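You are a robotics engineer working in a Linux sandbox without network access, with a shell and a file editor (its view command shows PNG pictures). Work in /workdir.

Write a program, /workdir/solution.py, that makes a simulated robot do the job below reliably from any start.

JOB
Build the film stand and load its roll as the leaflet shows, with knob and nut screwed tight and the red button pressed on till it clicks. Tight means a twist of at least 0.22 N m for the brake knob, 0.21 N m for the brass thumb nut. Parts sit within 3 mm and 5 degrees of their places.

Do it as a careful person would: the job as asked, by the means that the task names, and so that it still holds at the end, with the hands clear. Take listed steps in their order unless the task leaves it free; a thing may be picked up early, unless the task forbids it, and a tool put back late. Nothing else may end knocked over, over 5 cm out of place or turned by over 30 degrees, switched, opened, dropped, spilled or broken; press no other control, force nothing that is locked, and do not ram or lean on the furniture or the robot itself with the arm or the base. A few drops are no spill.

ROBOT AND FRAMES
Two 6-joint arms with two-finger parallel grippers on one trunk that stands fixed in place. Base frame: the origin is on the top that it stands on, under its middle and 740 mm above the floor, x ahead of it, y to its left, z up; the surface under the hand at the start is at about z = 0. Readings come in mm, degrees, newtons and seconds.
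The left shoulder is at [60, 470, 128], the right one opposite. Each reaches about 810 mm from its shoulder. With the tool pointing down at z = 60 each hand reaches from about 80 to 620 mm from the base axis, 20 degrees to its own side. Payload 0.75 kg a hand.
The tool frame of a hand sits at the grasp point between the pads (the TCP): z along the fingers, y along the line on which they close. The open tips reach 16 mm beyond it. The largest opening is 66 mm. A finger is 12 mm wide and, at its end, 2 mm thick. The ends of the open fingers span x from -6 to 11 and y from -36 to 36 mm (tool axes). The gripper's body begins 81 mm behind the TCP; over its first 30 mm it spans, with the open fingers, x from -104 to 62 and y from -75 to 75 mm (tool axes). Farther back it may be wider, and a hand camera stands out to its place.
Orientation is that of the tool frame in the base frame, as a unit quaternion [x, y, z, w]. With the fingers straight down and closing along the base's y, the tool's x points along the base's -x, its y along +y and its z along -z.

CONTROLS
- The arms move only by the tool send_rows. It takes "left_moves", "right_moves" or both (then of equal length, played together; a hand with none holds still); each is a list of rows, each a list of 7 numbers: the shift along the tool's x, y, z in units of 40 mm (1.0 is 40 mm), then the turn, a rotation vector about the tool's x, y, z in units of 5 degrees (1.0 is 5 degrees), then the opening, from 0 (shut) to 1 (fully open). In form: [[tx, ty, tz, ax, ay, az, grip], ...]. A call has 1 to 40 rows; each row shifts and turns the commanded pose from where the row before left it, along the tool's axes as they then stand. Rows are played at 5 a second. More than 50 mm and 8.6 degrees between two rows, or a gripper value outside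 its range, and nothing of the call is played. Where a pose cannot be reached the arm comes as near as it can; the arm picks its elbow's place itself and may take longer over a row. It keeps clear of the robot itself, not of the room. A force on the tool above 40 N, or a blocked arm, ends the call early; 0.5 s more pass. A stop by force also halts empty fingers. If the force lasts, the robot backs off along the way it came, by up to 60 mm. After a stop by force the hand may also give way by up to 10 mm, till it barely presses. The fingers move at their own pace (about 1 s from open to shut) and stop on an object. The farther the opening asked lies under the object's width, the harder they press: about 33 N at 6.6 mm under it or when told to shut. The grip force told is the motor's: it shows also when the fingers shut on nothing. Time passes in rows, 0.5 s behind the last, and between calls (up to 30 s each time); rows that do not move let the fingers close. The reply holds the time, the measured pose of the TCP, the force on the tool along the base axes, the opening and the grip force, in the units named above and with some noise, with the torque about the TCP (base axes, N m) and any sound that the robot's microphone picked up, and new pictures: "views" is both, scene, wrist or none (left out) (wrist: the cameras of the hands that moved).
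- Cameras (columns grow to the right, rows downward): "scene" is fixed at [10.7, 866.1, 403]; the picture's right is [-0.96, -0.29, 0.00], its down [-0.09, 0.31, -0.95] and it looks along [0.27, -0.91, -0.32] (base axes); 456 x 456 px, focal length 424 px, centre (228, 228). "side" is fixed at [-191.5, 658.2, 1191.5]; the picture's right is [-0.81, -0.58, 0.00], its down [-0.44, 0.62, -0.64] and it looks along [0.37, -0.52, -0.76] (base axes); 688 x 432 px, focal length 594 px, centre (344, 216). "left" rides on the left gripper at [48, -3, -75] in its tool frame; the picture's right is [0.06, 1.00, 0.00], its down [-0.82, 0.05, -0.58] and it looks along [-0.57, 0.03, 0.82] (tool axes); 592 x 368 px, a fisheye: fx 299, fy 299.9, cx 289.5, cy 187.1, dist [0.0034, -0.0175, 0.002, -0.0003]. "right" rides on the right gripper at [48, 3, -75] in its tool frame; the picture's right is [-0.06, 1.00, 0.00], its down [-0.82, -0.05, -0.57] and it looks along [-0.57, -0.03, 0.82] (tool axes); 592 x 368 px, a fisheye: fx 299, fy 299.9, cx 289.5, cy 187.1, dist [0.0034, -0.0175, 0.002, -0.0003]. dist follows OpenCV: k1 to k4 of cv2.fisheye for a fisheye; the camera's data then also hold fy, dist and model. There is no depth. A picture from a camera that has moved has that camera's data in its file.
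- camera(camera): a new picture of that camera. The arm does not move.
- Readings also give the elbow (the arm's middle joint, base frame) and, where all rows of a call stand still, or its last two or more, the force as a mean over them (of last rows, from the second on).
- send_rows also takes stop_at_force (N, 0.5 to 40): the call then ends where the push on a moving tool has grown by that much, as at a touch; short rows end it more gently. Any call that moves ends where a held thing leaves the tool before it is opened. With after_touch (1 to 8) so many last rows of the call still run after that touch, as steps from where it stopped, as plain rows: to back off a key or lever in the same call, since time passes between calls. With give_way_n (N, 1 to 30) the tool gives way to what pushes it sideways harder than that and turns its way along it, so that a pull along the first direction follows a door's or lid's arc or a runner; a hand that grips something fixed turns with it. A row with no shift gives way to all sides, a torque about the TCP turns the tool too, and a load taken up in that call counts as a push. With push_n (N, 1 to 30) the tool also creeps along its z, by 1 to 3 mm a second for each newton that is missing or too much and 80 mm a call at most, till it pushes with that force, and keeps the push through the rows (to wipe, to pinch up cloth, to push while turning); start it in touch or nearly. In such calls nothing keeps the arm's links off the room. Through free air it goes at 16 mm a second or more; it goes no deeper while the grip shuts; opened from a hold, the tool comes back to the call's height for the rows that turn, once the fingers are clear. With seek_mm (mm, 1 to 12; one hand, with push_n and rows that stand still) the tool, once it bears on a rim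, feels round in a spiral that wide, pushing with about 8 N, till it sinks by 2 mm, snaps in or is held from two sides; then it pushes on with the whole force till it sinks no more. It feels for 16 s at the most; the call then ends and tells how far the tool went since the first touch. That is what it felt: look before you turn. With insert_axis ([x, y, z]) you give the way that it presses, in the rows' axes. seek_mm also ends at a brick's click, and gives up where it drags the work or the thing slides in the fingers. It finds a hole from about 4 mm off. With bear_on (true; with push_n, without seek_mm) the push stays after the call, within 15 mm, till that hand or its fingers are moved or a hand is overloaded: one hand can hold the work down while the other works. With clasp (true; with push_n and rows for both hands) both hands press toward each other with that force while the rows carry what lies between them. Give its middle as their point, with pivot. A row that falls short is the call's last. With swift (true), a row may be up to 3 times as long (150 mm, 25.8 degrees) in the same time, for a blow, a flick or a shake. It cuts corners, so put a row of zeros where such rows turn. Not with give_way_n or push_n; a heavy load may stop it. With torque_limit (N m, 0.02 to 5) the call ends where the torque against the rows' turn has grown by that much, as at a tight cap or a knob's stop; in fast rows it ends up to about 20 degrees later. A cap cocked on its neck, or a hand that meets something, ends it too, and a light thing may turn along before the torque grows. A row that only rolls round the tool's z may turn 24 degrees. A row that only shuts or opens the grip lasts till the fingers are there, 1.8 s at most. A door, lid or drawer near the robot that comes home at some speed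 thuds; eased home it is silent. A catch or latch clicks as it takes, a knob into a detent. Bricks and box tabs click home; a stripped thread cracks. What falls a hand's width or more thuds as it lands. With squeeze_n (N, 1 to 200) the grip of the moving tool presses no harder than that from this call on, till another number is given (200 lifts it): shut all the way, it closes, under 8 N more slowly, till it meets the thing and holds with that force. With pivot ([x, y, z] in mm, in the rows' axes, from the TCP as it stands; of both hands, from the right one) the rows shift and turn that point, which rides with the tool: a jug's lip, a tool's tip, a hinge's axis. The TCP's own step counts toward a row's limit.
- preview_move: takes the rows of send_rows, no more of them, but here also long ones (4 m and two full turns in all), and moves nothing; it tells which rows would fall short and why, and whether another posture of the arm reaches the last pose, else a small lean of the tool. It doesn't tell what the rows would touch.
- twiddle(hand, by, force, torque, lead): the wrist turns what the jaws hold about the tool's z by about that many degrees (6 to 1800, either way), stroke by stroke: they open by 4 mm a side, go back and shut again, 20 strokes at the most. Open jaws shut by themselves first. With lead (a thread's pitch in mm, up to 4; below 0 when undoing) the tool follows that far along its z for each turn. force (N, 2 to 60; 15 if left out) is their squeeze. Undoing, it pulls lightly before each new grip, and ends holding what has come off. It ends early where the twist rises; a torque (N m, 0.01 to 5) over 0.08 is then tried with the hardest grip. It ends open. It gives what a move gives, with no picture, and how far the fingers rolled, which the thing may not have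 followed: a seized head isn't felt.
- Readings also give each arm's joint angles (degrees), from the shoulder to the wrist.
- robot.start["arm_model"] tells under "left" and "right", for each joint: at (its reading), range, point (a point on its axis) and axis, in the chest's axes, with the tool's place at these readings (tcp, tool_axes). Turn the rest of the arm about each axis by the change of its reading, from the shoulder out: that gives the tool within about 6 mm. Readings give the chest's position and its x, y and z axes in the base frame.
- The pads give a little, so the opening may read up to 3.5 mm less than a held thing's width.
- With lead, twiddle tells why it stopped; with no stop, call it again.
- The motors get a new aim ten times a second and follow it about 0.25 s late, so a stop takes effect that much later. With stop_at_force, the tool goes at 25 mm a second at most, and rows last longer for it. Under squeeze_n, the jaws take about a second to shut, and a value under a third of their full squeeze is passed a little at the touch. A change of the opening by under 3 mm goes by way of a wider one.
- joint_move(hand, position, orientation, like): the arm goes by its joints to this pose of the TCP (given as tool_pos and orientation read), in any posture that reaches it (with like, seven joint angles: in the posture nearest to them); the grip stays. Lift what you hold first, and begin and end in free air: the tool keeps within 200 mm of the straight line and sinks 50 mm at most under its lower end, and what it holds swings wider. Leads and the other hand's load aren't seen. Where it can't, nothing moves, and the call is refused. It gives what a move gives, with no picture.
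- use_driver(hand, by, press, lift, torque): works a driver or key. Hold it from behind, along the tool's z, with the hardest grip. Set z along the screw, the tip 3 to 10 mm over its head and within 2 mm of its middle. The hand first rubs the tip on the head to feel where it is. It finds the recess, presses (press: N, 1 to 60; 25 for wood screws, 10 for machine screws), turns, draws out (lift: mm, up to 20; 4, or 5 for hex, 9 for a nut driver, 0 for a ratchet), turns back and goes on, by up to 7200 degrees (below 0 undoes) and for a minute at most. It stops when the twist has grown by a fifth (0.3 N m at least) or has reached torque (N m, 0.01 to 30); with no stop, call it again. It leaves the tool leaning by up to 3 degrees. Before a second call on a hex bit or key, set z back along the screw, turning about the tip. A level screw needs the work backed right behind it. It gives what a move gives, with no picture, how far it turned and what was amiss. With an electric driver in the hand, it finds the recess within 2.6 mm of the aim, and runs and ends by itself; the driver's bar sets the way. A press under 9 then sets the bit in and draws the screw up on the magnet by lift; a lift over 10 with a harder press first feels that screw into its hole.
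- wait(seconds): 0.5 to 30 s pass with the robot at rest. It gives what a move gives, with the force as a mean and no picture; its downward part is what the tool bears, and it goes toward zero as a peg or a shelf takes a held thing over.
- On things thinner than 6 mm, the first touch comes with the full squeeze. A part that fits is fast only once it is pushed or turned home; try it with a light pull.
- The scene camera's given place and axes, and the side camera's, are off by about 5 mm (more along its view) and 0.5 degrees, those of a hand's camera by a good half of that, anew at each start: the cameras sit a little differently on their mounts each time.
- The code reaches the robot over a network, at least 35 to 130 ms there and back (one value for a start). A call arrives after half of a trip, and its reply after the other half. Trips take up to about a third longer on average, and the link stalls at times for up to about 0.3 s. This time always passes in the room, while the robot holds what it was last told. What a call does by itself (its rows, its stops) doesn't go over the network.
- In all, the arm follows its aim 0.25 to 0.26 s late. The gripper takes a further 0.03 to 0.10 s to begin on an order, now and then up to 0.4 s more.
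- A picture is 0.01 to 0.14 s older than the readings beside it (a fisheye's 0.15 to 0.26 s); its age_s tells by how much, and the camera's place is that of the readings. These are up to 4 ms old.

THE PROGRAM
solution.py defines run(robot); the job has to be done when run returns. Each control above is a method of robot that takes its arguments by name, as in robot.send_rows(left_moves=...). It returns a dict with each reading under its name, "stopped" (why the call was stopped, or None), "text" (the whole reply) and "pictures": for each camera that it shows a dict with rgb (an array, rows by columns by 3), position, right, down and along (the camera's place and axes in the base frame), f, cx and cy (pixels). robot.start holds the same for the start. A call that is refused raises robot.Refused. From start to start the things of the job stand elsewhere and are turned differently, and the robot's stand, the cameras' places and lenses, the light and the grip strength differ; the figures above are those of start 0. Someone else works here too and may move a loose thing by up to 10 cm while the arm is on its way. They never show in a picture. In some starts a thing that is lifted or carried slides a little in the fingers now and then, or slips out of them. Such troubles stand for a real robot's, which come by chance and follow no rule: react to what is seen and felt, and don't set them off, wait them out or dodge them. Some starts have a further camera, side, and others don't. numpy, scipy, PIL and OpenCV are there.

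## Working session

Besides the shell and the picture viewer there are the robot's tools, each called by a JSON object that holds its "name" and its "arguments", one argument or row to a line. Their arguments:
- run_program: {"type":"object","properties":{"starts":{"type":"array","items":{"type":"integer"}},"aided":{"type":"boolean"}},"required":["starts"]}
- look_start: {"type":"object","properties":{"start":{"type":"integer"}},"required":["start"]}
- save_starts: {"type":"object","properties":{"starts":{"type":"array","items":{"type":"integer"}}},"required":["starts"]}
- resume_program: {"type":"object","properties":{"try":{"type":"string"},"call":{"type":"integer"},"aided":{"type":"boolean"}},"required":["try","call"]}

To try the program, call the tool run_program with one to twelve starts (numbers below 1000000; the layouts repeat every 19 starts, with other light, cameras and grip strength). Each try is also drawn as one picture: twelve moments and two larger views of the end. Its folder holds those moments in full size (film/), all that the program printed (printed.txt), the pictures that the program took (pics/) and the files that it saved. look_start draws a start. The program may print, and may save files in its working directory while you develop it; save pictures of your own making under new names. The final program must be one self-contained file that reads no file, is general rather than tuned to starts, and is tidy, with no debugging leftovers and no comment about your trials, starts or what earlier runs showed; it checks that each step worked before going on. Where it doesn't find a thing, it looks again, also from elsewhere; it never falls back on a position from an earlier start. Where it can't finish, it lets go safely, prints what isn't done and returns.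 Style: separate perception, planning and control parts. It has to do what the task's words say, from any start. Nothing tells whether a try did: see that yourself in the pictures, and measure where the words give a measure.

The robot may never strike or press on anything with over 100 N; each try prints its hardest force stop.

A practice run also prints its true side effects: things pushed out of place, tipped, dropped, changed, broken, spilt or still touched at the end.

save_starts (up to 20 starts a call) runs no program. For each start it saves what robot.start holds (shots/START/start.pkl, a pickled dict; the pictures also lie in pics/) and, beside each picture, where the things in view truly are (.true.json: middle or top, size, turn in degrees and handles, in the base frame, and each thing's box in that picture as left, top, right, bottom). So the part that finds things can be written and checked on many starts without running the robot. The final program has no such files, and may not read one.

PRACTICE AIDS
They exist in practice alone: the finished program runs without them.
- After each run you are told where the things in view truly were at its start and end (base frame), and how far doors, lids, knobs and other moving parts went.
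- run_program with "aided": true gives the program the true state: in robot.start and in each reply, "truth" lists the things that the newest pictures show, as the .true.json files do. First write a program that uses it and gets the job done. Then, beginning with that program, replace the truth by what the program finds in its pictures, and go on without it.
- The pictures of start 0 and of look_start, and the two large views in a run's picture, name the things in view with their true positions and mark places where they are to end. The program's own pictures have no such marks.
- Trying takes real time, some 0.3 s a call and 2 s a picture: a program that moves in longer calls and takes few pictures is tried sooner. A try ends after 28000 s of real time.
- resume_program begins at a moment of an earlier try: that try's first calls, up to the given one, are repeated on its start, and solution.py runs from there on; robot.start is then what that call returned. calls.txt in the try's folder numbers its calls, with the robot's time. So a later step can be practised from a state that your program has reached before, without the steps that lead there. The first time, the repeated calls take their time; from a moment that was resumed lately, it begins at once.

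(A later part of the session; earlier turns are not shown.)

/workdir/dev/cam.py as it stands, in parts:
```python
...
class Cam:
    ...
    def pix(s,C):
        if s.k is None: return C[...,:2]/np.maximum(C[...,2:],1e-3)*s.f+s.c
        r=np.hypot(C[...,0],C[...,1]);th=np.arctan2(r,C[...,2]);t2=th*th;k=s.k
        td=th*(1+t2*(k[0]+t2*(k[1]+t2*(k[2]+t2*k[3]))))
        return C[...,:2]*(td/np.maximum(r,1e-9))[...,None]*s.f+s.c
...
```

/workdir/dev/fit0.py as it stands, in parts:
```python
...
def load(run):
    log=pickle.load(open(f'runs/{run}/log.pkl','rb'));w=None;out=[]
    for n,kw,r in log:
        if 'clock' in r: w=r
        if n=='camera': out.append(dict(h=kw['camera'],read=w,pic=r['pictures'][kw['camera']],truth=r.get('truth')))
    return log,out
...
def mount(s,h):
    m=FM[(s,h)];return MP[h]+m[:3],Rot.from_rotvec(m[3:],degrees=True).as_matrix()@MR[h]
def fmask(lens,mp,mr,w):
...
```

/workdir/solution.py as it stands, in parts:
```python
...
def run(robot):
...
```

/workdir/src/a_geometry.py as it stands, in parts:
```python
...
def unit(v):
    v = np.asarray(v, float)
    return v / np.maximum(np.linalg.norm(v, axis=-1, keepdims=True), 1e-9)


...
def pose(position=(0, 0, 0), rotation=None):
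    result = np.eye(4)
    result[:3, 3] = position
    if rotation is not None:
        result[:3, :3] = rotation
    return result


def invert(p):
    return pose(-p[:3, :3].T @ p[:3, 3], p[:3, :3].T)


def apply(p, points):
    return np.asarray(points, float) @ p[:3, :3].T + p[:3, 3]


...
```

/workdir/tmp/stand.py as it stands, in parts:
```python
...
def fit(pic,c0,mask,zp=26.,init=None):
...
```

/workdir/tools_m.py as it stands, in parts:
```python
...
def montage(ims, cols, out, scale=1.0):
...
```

```bash
cd /workdir; cat > src/b_models.py <<'E'

# ======================================================================================
# Models: solids, the parts, the stand, the arm and its gripper
# ======================================================================================

@dataclass
class Outline:
    """Points on the edges of a solid. On its silhouette, tangent x sight line points inward."""
    points: np.ndarray
    tangents: np.ndarray
    silhouette: np.ndarray

    def __len__(self):
        return len(self.points)

    def __getitem__(self, keep):
        return Outline(self.points[keep], self.tangents[keep], self.silhouette[keep])

    def moved(self, p):
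        return Outline(apply(p, self.points), self.tangents @ p[:3, :3].T, self.silhouette)

    @staticmethod
    def join(outlines):
        return Outline(*(np.concatenate([getattr(o, name) for o in outlines])
                         for name in ("points", "tangents", "silhouette")))


def visible_edges(points, tangents, first, second, convex, eye):
    """Those edge points that show from the eye, given the normals of the two faces at each."""
    sight = eye - points
    facing_first, facing_second = (first * sight).sum(1) > 0, (second * sight).sum(1) > 0
    silhouette = facing_first != facing_second
    keep = (facing_first & facing_second) | (silhouette & convex)
    side = np.where((np.cross(sight, tangents) * (first + second)).sum(1) > 0, -1, 1)
    return Outline(points, tangents * side[:, None], silhouette)[keep]


def spread(start, end, spacing):
    """Evenly spaced points on a line, and its direction at each."""
    start, end = np.asarray(start, float), np.asarray(end, float)
    count = max(1, round(np.linalg.norm(end - start) / spacing))
    shares = (np.arange(count) + 0.5) / count
    return start + shares[:, None] * (end - start), np.tile(unit(end - start), (count, 1))


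class Lathe:
    """A turned solid, given by its (radius, height) profile from the bottom up the outside.

    Radii beyond `lobed_from` are those of a six-lobed star with grooves `groove` deep.
    """

    def __init__(self, profile, at=(0, 0), groove=0.0, lobed_from=np.inf, spacing=2.5):
        self.at = np.array([*at, 0.0])
        self.spacing, self.groove, self.lobed_from = spacing, groove, lobed_from
        corners = np.array(profile, float)
        runs = unit(np.roll(corners, -1, 0) - corners)
        self.walls = [(a, b) for a, b in zip(corners, np.roll(corners, -1, 0))
                      if b[1] > a[1] and min(a[0], b[0]) > 0]
        self.slabs = np.array([(a[1], b[1], min(a[0], b[0]), max(a[0], b[0])) for a, b in self.walls])
        rings = [self._ring(corner, before, after)
                 for corner, before, after in zip(corners, np.roll(runs, 1, 0), runs)
                 if corner[0] > 0 and before @ after < 0.97]
        self.rings = [np.concatenate(column) for column in zip(*rings)]

    def _rim(self, radius, angles):
        """Points and outward normals of the cross-section with that (greatest) radius."""
        depth = self.groove if radius > self.lobed_from else 0.0
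        reach, slope = radius - depth * (1 - np.cos(6 * angles)) / 2, -3 * depth * np.sin(6 * angles)
        outward = np.c_[np.cos(angles), np.sin(angles), 0 * angles]
        around = np.cross(UP, outward)
        return outward * reach[:, None], unit(outward * reach[:, None] - around * slope[:, None])

    def _ring(self, corner, before, after):
        count = max(12, round(2 * np.pi * corner[0] / self.spacing))
        points, outward = self._rim(corner[0], np.arange(count) * 2 * np.pi / count)
        first, second = (outward * run[1] - UP * run[0] for run in (before, after))
        convex = np.full(count, before[0] * after[1] - before[1] * after[0] > 0)
        return points + UP * corner[1], np.cross(UP, outward), first, second, convex

    def outline(self, eye):
        eye = eye - self.at
        pieces = [visible_edges(*self.rings, eye)]
        angles = np.radians(np.arange(0, 360, 2.0))
        for (r0, z0), (r1, z1) in self.walls:
            if z1 - z0 < 2.5:
                continue
            (low, outward), (high, _) = self._rim(r0, angles), self._rim(r1, angles)
            low, high = low + UP * z0, high + UP * z1
            facing = ((outward * (z1 - z0) - UP * (r1 - r0)) * (eye - low)).sum(1)
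            for k in np.flatnonzero(facing * np.roll(facing, -1) < 0):
                sign = np.sign(facing[k])
                points, tangents = spread(low[k], high[k], self.spacing)
                pieces.append(Outline(points, -sign * tangents, np.ones(len(points), bool)))
        return Outline.join(pieces).moved(pose(self.at))

    def hides(self, points, eye, margin):
        """Which points lie behind the solid, grown by the margin, as seen from the eye."""
        start, sight = points - self.at, eye - points
        low, high, inner, outer = self.slabs.T
        radius = outer if margin > 0 else inner - self.groove * (inner > self.lobed_from)
        climb = np.where(abs(sight[:, 2:]) < 1e-9, 1e-9, sight[:, 2:])
        ends = (low - margin - start[:, 2:]) / climb, (high + margin - start[:, 2:]) / climb
        enter, leave = np.maximum(np.minimum(*ends), 0), np.minimum(np.maximum(*ends), 1)
        nearest = -(start * sight)[:, :2].sum(1) / np.maximum((sight[:, :2] ** 2).sum(1), 1e-9)
        share = np.clip(nearest[:, None], enter, np.maximum(enter, leave))
        off_axis = np.hypot(start[:, :1] + share * sight[:, :1], start[:, 1:2] + share * sight[:, 1:2])
        return ((leave > enter) & (off_axis < radius + margin)).any(1)

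    def gap(self, points):
        """Distance of points from the solid; its bores count as filled."""
        local = points - self.at
        low, high, _, outer = self.slabs.T
        sideways = np.hypot(local[..., :1], local[..., 1:2]) - outer
        lengthwise = np.maximum(low - local[..., 2:], local[..., 2:] - high)
        outside = np.hypot(np.maximum(sideways, 0), np.maximum(lengthwise, 0))
        return (outside + np.minimum(np.maximum(sideways, lengthwise), 0)).min(-1)

    def skin(self):
        """Points that cover the outer walls."""
        angles = np.radians(np.arange(0, 360, 15.0))
        levels = [corner for a, b in self.walls for corner in np.linspace(a, b, 2 + int((b[1] - a[1]) / 8))]
        return np.concatenate([self._rim(r, angles)[0] + UP * z for r, z in levels]) + self.at


class Block:
    """A box between two corners, with round holes (x, y, radius) through it from the top."""

    def __init__(self, low, high, holes=(), spacing=2.5):
        self.middle, self.half = (np.add(low, high)) / 2, np.subtract(high, low) / 2
        pieces, axes = [], np.eye(3)
        for k, (s, t) in itertools.product(range(3), itertools.product((-1, 1), repeat=2)):
            first, second = s * axes[k - 1], t * axes[k - 2]
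            middle = self.middle + (first + second) * self.half
            points, tangents = spread(middle - axes[k] * self.half, middle + axes[k] * self.half, spacing)
            pieces.append((points, tangents, points * 0 + first, points * 0 + second))
        angles = np.radians(np.arange(0, 360, 22.5))
        outward = np.c_[np.cos(angles), np.sin(angles), 0 * angles]
        for (x, y, radius), s in itertools.product(holes, (-1, 1)):
            points = outward * radius + [x, y, self.middle[2] + s * self.half[2]]
            pieces.append((points, np.cross(UP, outward), outward * 0 + s * UP, outward * 0 + s * UP))
        self.edges = [np.concatenate(column) for column in zip(*pieces)]

    def outline(self, eye):
        return visible_edges(*self.edges, True, eye)

    def hides(self, points, eye, margin):
        start, sight = points - self.middle, eye - points
        sight = np.where(abs(sight) < 1e-9, 1e-9, sight)
        ends = (-self.half - margin - start) / sight, (self.half + margin - start) / sight
        return np.minimum(np.maximum(*ends).min(1), 1) > np.maximum(np.minimum(*ends).max(1), 0)

    def gap(self, points):
        beyond = abs(points - self.middle) - self.half
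        return np.linalg.norm(np.maximum(beyond, 0), axis=-1) + np.minimum(beyond.max(-1), 0)

    def skin(self):
        return self.edges[0][::2]


@dataclass
class Body:
    """A solid at a pose."""
    solid: object
    pose: np.ndarray

    def outline(self, eye):
        local_eye = apply(invert(self.pose), eye)
        edges = self.solid.outline(local_eye)
        return edges[~self.solid.hides(edges.points, local_eye, -0.3)].moved(self.pose)

    def hides(self, points, eye, margin):
        back = invert(self.pose)
        return self.solid.hides(apply(back, points), apply(back, eye), margin)

    def gap(self, points):
        return self.solid.gap(apply(invert(self.pose), points))

    def skin(self):
        return apply(self.pose, self.solid.skin())


def tube(bore, outer, height, spacing=2.5):
    return Lathe([(bore, 0), (outer, 0), (outer, height), (bore, height)], spacing=spacing)


# The stand's frame lies on the table under the middle of its plate; x points away from the robot.
BOARD_TOP, PLATE_TOP = 12.0, 26.0
BOARD = Block((-170, -330, 0), (130, 330, BOARD_TOP), spacing=8)
PLATE = Block((-59.7, -94.7, BOARD_TOP), (59.7, 94.7, PLATE_TOP), spacing=4)

E
cat > src/c_percept.py <<'E'

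# ======================================================================================
# Perception
# ======================================================================================

class Lens:
    """The fisheye of a hand camera."""

    def __init__(self, picture):
        self.focal = np.array([picture["f"], picture["fy"]], float)
        self.centre = np.array([picture["cx"], picture["cy"]], float)
        self.dist = np.array(picture["dist"], float)
        self.size = np.array(picture["rgb"].shape[1::-1])
        columns, rows = np.meshgrid(np.arange(self.size[0]), np.arange(self.size[1]))
        self.sight = self.rays(np.dstack([columns, rows]))
        self.field = self.sight[..., 2] > np.cos(np.radians(LENS_FIELD))

    def _stretch(self, angle):
        a, k = angle * angle, self.dist
        return 1 + a * (k[0] + a * (k[1] + a * (k[2] + a * k[3])))

    def pixels(self, points):
        off_axis = np.maximum(np.hypot(points[..., 0], points[..., 1]), 1e-9)
        angle = np.minimum(np.arctan2(off_axis, points[..., 2]), 1.6)
        return points[..., :2] * (angle * self._stretch(angle) / off_axis)[..., None] * self.focal + self.centre

    def rays(self, pixels):
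        flat = (np.asarray(pixels, float) - self.centre) / self.focal
        radius = np.maximum(np.hypot(flat[..., 0], flat[..., 1]), 1e-9)
        angle = radius
        for _ in range(6):
            angle = radius / self._stretch(angle)
        return np.concatenate([flat * (np.sin(angle) / radius)[..., None], np.cos(angle)[..., None]], -1)


LENS_FIELD = 61.0
E
cat > tmp/rods.py <<'E'
import sys; sys.path[:0]=['dev','.','tmp']
from fit0 import *
import stand as S
for f in ('a_geometry','b_models','c_percept'): exec(open(f'src/{f}.py').read())
# overlay of a guessed rod model on the low views
sp=Lathe([(0,26),(4,26),(4,150),(3,151),(0,151)],at=(0,35));po=Lathe([(0,26),(7,26),(7,131),(6,132),(4,132),(4,148),(3,149),(0,149)],at=(0,-45));st=Lathe([(0,26),(7,26),(7,56),(4,56),(4,65),(3,66),(0,66)],at=(-40,-78))
_,obs=load('004_start6');ims=[]
for o in [obs[i] for i in (0,1,2,5)]:
    h=o['h'];mp,mr=mount(6,h);cam=Cam(o['pic']);mask=fmask(cam,mp,mr,66);p,R,I=S.fit(o['pic'],np.array([303,0,0]),mask);print(I['good'],I['rms'],I['sd'].round(2))
    for L,c in ((sp,(0,35,140)),(po,(0,-45,138)),(st,(-40,-78,50))):
        u0=cam.pix((np.array(c)-p)@R).round().astype(int)-35;M=np.float32([[5,0,-5*u0[0]+2],[0,5,-5*u0[1]+2]])
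        im=cv2.warpAffine(o['pic']['rgb'][...,::-1],M,(350,350),flags=cv2.INTER_CUBIC)
        for q in cam.pix((Body(L,np.eye(4)).outline(p).points-p)@R): cv2.circle(im,tuple((np.clip((q-u0)*5+2,-9,999)).round().astype(int).tolist()),1,(0,0,255),-1)
        ims.append(cv2.rotate(im,cv2.ROTATE_180))
montage([ims[i] for i in (0,3,6,9,1,4,7,10,2,5,8,11)],4,'tmp/a.png')
E
python3 tmp/rods.py
```

```text
0.9041095890410958 0.15594562435484785 [0.35 0.38 0.14 0.07 0.06 0.04]
0.9408284023668639 0.18172769332792826 [0.19 0.43 0.21 0.09 0.05 0.05]
0.7794117647058824 0.2376456264880666 [0.3  0.41 0.29 0.08 0.06 0.05]
0.915929203539823 0.18309605472427445 [0.36 0.43 0.15 0.07 0.06 0.04]
```

View /workdir/tmp/a.png

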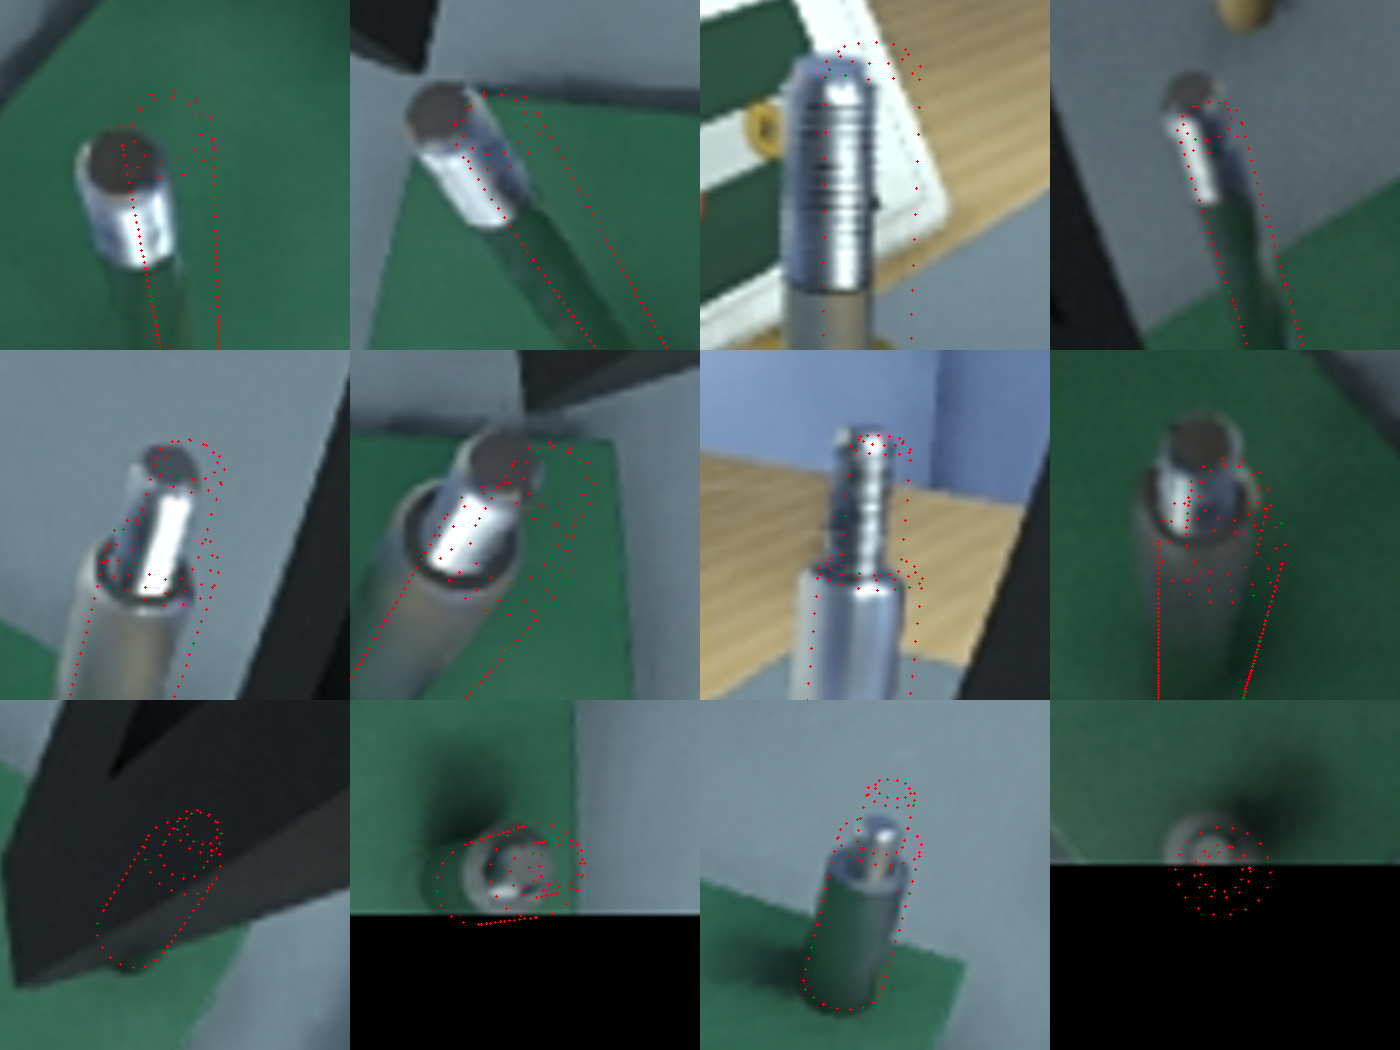

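```bash
cd /workdir && ls -la . src dev tmp runs && cat src/a_geometry.py src/b_models.py src/c_percept.py
```

```text
.:
total 52
drwxr-xr-x  9 agent agent 4096 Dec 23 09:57 .
drwxr-xr-x 22 root  root  4096 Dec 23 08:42 ..
drwxr-xr-x  2 agent agent 4096 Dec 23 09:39 dev
-rw-r--r--  1 agent agent  926 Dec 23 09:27 kin0.py
drwxr-xr-x  2 agent agent 4096 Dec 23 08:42 pics
drwxr-xr-x 13 agent agent 4096 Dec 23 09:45 runs
drwxr-xr-x 21 agent agent 4096 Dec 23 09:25 shots
-rw-r--r--  1 agent agent 5729 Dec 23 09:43 solution.py
drwxr-xr-x  2 agent agent 4096 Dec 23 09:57 src
drwxr-xr-x  3 agent agent 4096 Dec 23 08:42 start0
drwxr-xr-x  2 agent agent 4096 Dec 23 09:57 tmp
-rw-r--r--  1 agent agent  475 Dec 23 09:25 tools_m.py

dev:
total 24
drwxr-xr-x 2 agent agent 4096 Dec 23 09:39 .
drwxr-xr-x 9 agent agent 4096 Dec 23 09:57 ..
-rw-r--r-- 1 agent agent 1331 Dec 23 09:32 cam.py
-rw-r--r-- 1 agent agent 1689 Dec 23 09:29 exp_common.py
-rw-r--r-- 1 agent agent 2175 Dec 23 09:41 fit0.py
-rw-r--r-- 1 agent agent 1671 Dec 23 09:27 kin.py

runs:
total 52
drwxr-xr-x 13 agent agent 4096 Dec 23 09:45 .
drwxr-xr-x  9 agent agent 4096 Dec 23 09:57 ..
drwxr-xr-x  4 agent agent 4096 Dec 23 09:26 002_start0
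drwxr-xr-x  4 agent agent 4096 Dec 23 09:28 003_start6
drwxr-xr-x  4 agent agent 4096 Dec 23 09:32 004_start6
drwxr-xr-x  4 agent agent 4096 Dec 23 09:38 005_start3
drwxr-xr-x  4 agent agent 4096 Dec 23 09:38 005_start6
drwxr-xr-x  4 agent agent 4096 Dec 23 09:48 006_start0
drwxr-xr-x  4 agent agent 4096 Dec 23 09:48 006_start11
drwxr-xr-x  4 agent agent 4096 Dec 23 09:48 006_start13
drwxr-xr-x  4 agent agent 4096 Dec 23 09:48 006_start16
drwxr-xr-x  4 agent agent 4096 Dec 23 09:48 006_start18
drwxr-xr-x  4 agent agent 4096 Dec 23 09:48 006_start2

src:
total 28
drwxr-xr-x 2 agent agent 4096 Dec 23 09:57 .
drwxr-xr-x 9 agent agent 4096 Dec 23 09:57 ..
-rw-r--r-- 1 agent agent 2819 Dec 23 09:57 a_geometry.py
-rw-r--r-- 1 agent agent 9236 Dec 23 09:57 b_models.py
-rw-r--r-- 1 agent agent 1574 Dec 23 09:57 c_percept.py

tmp:
total 93500
drwxr-xr-x 2 agent agent     4096 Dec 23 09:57 .
drwxr-xr-x 9 agent agent     4096 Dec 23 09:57 ..
-rw-r--r-- 1 agent agent  1065521 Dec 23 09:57 a.png
-rw-r--r-- 1 agent agent  2663262 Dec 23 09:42 a3.png
-rw-r--r-- 1 agent agent  2428250 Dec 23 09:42 a6.png
-rw-r--r-- 1 agent agent  2781254 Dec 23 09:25 b.png
-rw-r--r-- 1 agent agent     1771 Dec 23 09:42 ba.py
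-rw-r--r-- 1 agent agent  3344723 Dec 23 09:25 c.png
-rw-r--r-- 1 agent agent      506 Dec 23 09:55 crops.py
-rw-r--r-- 1 agent agent     3479 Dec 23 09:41 fing.pkl
-rw-r--r-- 1 agent agent     1150 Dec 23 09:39 fing.py
-rw-r--r-- 1 agent agent     3649 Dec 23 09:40 fing2.py
-rw-r--r-- 1 agent agent     2248 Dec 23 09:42 km.py
-rw-r--r-- 1 agent agent      879 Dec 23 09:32 ov.py
-rw-r--r-- 1 agent agent 41722154 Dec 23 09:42 poses3.pkl
-rw-r--r-- 1 agent agent 41673700 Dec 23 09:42 poses6.pkl
-rw-r--r-- 1 agent agent     1213 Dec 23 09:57 rods.py
-rw-r--r-- 1 agent agent     3622 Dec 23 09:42 stand.py
"""Build the film stand and load its roll, in the order of the leaflet.

The file has five parts: geometry, models of the things, perception, planning and control,
followed by the job itself. Lengths are in mm and angles in degrees. A pose is a 4 x 4 matrix.
"""
import functools
import itertools
from dataclasses import dataclass, field

import cv2
import numpy as np
from scipy.spatial.transform import Rotation

HANDS = ("left", "right")
UP = np.array([0.0, 0.0, 1.0])


class Trouble(Exception):
    """A step did not work out."""


# ======================================================================================
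# Geometry
# ======================================================================================

def unit(v):
    v = np.asarray(v, float)
    return v / np.maximum(np.linalg.norm(v, axis=-1, keepdims=True), 1e-9)


def turn(vector):
    """Rotation matrix of a rotation vector."""
    return cv2.Rodrigues(np.radians(np.asarray(vector, float)))[0]


def turn_vector(matrix):
    return Rotation.from_matrix(matrix).as_rotvec(degrees=True)


def about_y(angle):
    c, s = np.cos(np.radians(angle)), np.sin(np.radians(angle))
    return np.array([[c, 0, s], [0, 1, 0], [-s, 0, c]])


def about_z(angle):
    c, s = np.cos(np.radians(angle)), np.sin(np.radians(angle))
    return np.array([[c, -s, 0], [s, c, 0], [0, 0, 1]])


def angle_between(a, b):
    return float(np.degrees(np.arccos(np.clip(unit(a) @ unit(b), -1, 1))))


def swing(a, b):
    """The least rotation that takes direction a to direction b."""
    axis = np.cross(a, b)
    if np.linalg.norm(axis) < 1e-9:
        axis = np.cross(a, [0.6, 0.8, 0.1])
    return turn(unit(axis) * angle_between(a, b))


def pose(position=(0, 0, 0), rotation=None):
    result = np.eye(4)
    result[:3, 3] = position
    if rotation is not None:
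        result[:3, :3] = rotation
    return result


def invert(p):
    return pose(-p[:3, :3].T @ p[:3, 3], p[:3, :3].T)


def apply(p, points):
    return np.asarray(points, float) @ p[:3, :3].T + p[:3, 3]


def shifted(p, vector):
    """The pose moved along the base axes."""
    return pose(vector) @ p


def raised(p, height):
    return shifted(p, UP * height)


def step(six):
    """Pose of a shift and a rotation vector."""
    return pose(six[:3], turn(six[3:]))


def difference(a, b):
    """Shift and rotation vector that lead from pose a to pose b, in the axes of a."""
    d = invert(a) @ b
    return np.r_[d[:3, 3], turn_vector(d[:3, :3])]


def between(a, b, share):
    return a @ step(difference(a, b) * share)


def distance(a, b):
    return float(np.linalg.norm(a[:3, 3] - b[:3, 3]))


def turned_about(p, point, rotation):
    """The pose turned about a point, both given in the base frame."""
    return pose(point, rotation) @ pose(-np.asarray(point, float)) @ p


# ======================================================================================
# Models: solids, the parts, the stand, the arm and its gripper
# ======================================================================================

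@dataclass
class Outline:
    """Points on the edges of a solid. On its silhouette, tangent x sight line points inward."""
    points: np.ndarray
    tangents: np.ndarray
    silhouette: np.ndarray

    def __len__(self):
        return len(self.points)

    def __getitem__(self, keep):
        return Outline(self.points[keep], self.tangents[keep], self.silhouette[keep])

    def moved(self, p):
        return Outline(apply(p, self.points), self.tangents @ p[:3, :3].T, self.silhouette)

    @staticmethod
    def join(outlines):
        return Outline(*(np.concatenate([getattr(o, name) for o in outlines])
                         for name in ("points", "tangents", "silhouette")))


def visible_edges(points, tangents, first, second, convex, eye):
    """Those edge points that show from the eye, given the normals of the two faces at each."""
    sight = eye - points
    facing_first, facing_second = (first * sight).sum(1) > 0, (second * sight).sum(1) > 0
    silhouette = facing_first != facing_second
    keep = (facing_first & facing_second) | (silhouette & convex)
    side = np.where((np.cross(sight, tangents) * (first + second)).sum(1) > 0, -1, 1)
    return Outline(points, tangents * side[:, None], silhouette)[keep]


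def spread(start, end, spacing):
    """Evenly spaced points on a line, and its direction at each."""
    start, end = np.asarray(start, float), np.asarray(end, float)
    count = max(1, round(np.linalg.norm(end - start) / spacing))
    shares = (np.arange(count) + 0.5) / count
    return start + shares[:, None] * (end - start), np.tile(unit(end - start), (count, 1))


class Lathe:
    """A turned solid, given by its (radius, height) profile from the bottom up the outside.

    Radii beyond `lobed_from` are those of a six-lobed star with grooves `groove` deep.
    """

    def __init__(self, profile, at=(0, 0), groove=0.0, lobed_from=np.inf, spacing=2.5):
        self.at = np.array([*at, 0.0])
        self.spacing, self.groove, self.lobed_from = spacing, groove, lobed_from
        corners = np.array(profile, float)
        runs = unit(np.roll(corners, -1, 0) - corners)
        self.walls = [(a, b) for a, b in zip(corners, np.roll(corners, -1, 0))
                      if b[1] > a[1] and min(a[0], b[0]) > 0]
        self.slabs = np.array([(a[1], b[1], min(a[0], b[0]), max(a[0], b[0])) for a, b in self.walls])
        rings = [self._ring(corner, before, after)
                 for corner, before, after in zip(corners, np.roll(runs, 1, 0), runs)
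                 if corner[0] > 0 and before @ after < 0.97]
        self.rings = [np.concatenate(column) for column in zip(*rings)]

    def _rim(self, radius, angles):
        """Points and outward normals of the cross-section with that (greatest) radius."""
        depth = self.groove if radius > self.lobed_from else 0.0
        reach, slope = radius - depth * (1 - np.cos(6 * angles)) / 2, -3 * depth * np.sin(6 * angles)
        outward = np.c_[np.cos(angles), np.sin(angles), 0 * angles]
        around = np.cross(UP, outward)
        return outward * reach[:, None], unit(outward * reach[:, None] - around * slope[:, None])

    def _ring(self, corner, before, after):
        count = max(12, round(2 * np.pi * corner[0] / self.spacing))
        points, outward = self._rim(corner[0], np.arange(count) * 2 * np.pi / count)
        first, second = (outward * run[1] - UP * run[0] for run in (before, after))
        convex = np.full(count, before[0] * after[1] - before[1] * after[0] > 0)
        return points + UP * corner[1], np.cross(UP, outward), first, second, convex

    def outline(self, eye):
        eye = eye - self.at
        pieces = [visible_edges(*self.rings, eye)]
        angles = np.radians(np.arange(0, 360, 2.0))
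        for (r0, z0), (r1, z1) in self.walls:
            if z1 - z0 < 2.5:
                continue
            (low, outward), (high, _) = self._rim(r0, angles), self._rim(r1, angles)
            low, high = low + UP * z0, high + UP * z1
            facing = ((outward * (z1 - z0) - UP * (r1 - r0)) * (eye - low)).sum(1)
            for k in np.flatnonzero(facing * np.roll(facing, -1) < 0):
                sign = np.sign(facing[k])
                points, tangents = spread(low[k], high[k], self.spacing)
                pieces.append(Outline(points, -sign * tangents, np.ones(len(points), bool)))
        return Outline.join(pieces).moved(pose(self.at))

    def hides(self, points, eye, margin):
        """Which points lie behind the solid, grown by the margin, as seen from the eye."""
        start, sight = points - self.at, eye - points
        low, high, inner, outer = self.slabs.T
        radius = outer if margin > 0 else inner - self.groove * (inner > self.lobed_from)
        climb = np.where(abs(sight[:, 2:]) < 1e-9, 1e-9, sight[:, 2:])
        ends = (low - margin - start[:, 2:]) / climb, (high + margin - start[:, 2:]) / climb
        enter, leave = np.maximum(np.minimum(*ends), 0), np.minimum(np.maximum(*ends), 1)
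        nearest = -(start * sight)[:, :2].sum(1) / np.maximum((sight[:, :2] ** 2).sum(1), 1e-9)
        share = np.clip(nearest[:, None], enter, np.maximum(enter, leave))
        off_axis = np.hypot(start[:, :1] + share * sight[:, :1], start[:, 1:2] + share * sight[:, 1:2])
        return ((leave > enter) & (off_axis < radius + margin)).any(1)

    def gap(self, points):
        """Distance of points from the solid; its bores count as filled."""
        local = points - self.at
        low, high, _, outer = self.slabs.T
        sideways = np.hypot(local[..., :1], local[..., 1:2]) - outer
        lengthwise = np.maximum(low - local[..., 2:], local[..., 2:] - high)
        outside = np.hypot(np.maximum(sideways, 0), np.maximum(lengthwise, 0))
        return (outside + np.minimum(np.maximum(sideways, lengthwise), 0)).min(-1)

    def skin(self):
        """Points that cover the outer walls."""
        angles = np.radians(np.arange(0, 360, 15.0))
        levels = [corner for a, b in self.walls for corner in np.linspace(a, b, 2 + int((b[1] - a[1]) / 8))]
        return np.concatenate([self._rim(r, angles)[0] + UP * z for r, z in levels]) + self.at


class Block:
    """A box between two corners, with round holes (x, y, radius) through it from the top."""

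    def __init__(self, low, high, holes=(), spacing=2.5):
        self.middle, self.half = (np.add(low, high)) / 2, np.subtract(high, low) / 2
        pieces, axes = [], np.eye(3)
        for k, (s, t) in itertools.product(range(3), itertools.product((-1, 1), repeat=2)):
            first, second = s * axes[k - 1], t * axes[k - 2]
            middle = self.middle + (first + second) * self.half
            points, tangents = spread(middle - axes[k] * self.half, middle + axes[k] * self.half, spacing)
            pieces.append((points, tangents, points * 0 + first, points * 0 + second))
        angles = np.radians(np.arange(0, 360, 22.5))
        outward = np.c_[np.cos(angles), np.sin(angles), 0 * angles]
        for (x, y, radius), s in itertools.product(holes, (-1, 1)):
            points = outward * radius + [x, y, self.middle[2] + s * self.half[2]]
            pieces.append((points, np.cross(UP, outward), outward * 0 + s * UP, outward * 0 + s * UP))
        self.edges = [np.concatenate(column) for column in zip(*pieces)]

    def outline(self, eye):
        return visible_edges(*self.edges, True, eye)

    def hides(self, points, eye, margin):
        start, sight = points - self.middle, eye - points
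        sight = np.where(abs(sight) < 1e-9, 1e-9, sight)
        ends = (-self.half - margin - start) / sight, (self.half + margin - start) / sight
        return np.minimum(np.maximum(*ends).min(1), 1) > np.maximum(np.minimum(*ends).max(1), 0)

    def gap(self, points):
        beyond = abs(points - self.middle) - self.half
        return np.linalg.norm(np.maximum(beyond, 0), axis=-1) + np.minimum(beyond.max(-1), 0)

    def skin(self):
        return self.edges[0][::2]


@dataclass
class Body:
    """A solid at a pose."""
    solid: object
    pose: np.ndarray

    def outline(self, eye):
        local_eye = apply(invert(self.pose), eye)
        edges = self.solid.outline(local_eye)
        return edges[~self.solid.hides(edges.points, local_eye, -0.3)].moved(self.pose)

    def hides(self, points, eye, margin):
        back = invert(self.pose)
        return self.solid.hides(apply(back, points), apply(back, eye), margin)

    def gap(self, points):
        return self.solid.gap(apply(invert(self.pose), points))

    def skin(self):
        return apply(self.pose, self.solid.skin())


def tube(bore, outer, height, spacing=2.5):
    return Lathe([(bore, 0), (outer, 0), (outer, height), (bore, height)], spacing=spacing)


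# The stand's frame lies on the table under the middle of its plate; x points away from the robot.
BOARD_TOP, PLATE_TOP = 12.0, 26.0
BOARD = Block((-170, -330, 0), (130, 330, BOARD_TOP), spacing=8)
PLATE = Block((-59.7, -94.7, BOARD_TOP), (59.7, 94.7, PLATE_TOP), spacing=4)


# ======================================================================================
# Perception
# ======================================================================================

class Lens:
    """The fisheye of a hand camera."""

    def __init__(self, picture):
        self.focal = np.array([picture["f"], picture["fy"]], float)
        self.centre = np.array([picture["cx"], picture["cy"]], float)
        self.dist = np.array(picture["dist"], float)
        self.size = np.array(picture["rgb"].shape[1::-1])
        columns, rows = np.meshgrid(np.arange(self.size[0]), np.arange(self.size[1]))
        self.sight = self.rays(np.dstack([columns, rows]))
        self.field = self.sight[..., 2] > np.cos(np.radians(LENS_FIELD))

    def _stretch(self, angle):
        a, k = angle * angle, self.dist
        return 1 + a * (k[0] + a * (k[1] + a * (k[2] + a * k[3])))

    def pixels(self, points):
        off_axis = np.maximum(np.hypot(points[..., 0], points[..., 1]), 1e-9)
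        angle = np.minimum(np.arctan2(off_axis, points[..., 2]), 1.6)
        return points[..., :2] * (angle * self._stretch(angle) / off_axis)[..., None] * self.focal + self.centre

    def rays(self, pixels):
        flat = (np.asarray(pixels, float) - self.centre) / self.focal
        radius = np.maximum(np.hypot(flat[..., 0], flat[..., 1]), 1e-9)
        angle = radius
        for _ in range(6):
            angle = radius / self._stretch(angle)
        return np.concatenate([flat * (np.sin(angle) / radius)[..., None], np.cos(angle)[..., None]], -1)


LENS_FIELD = 61.0
```

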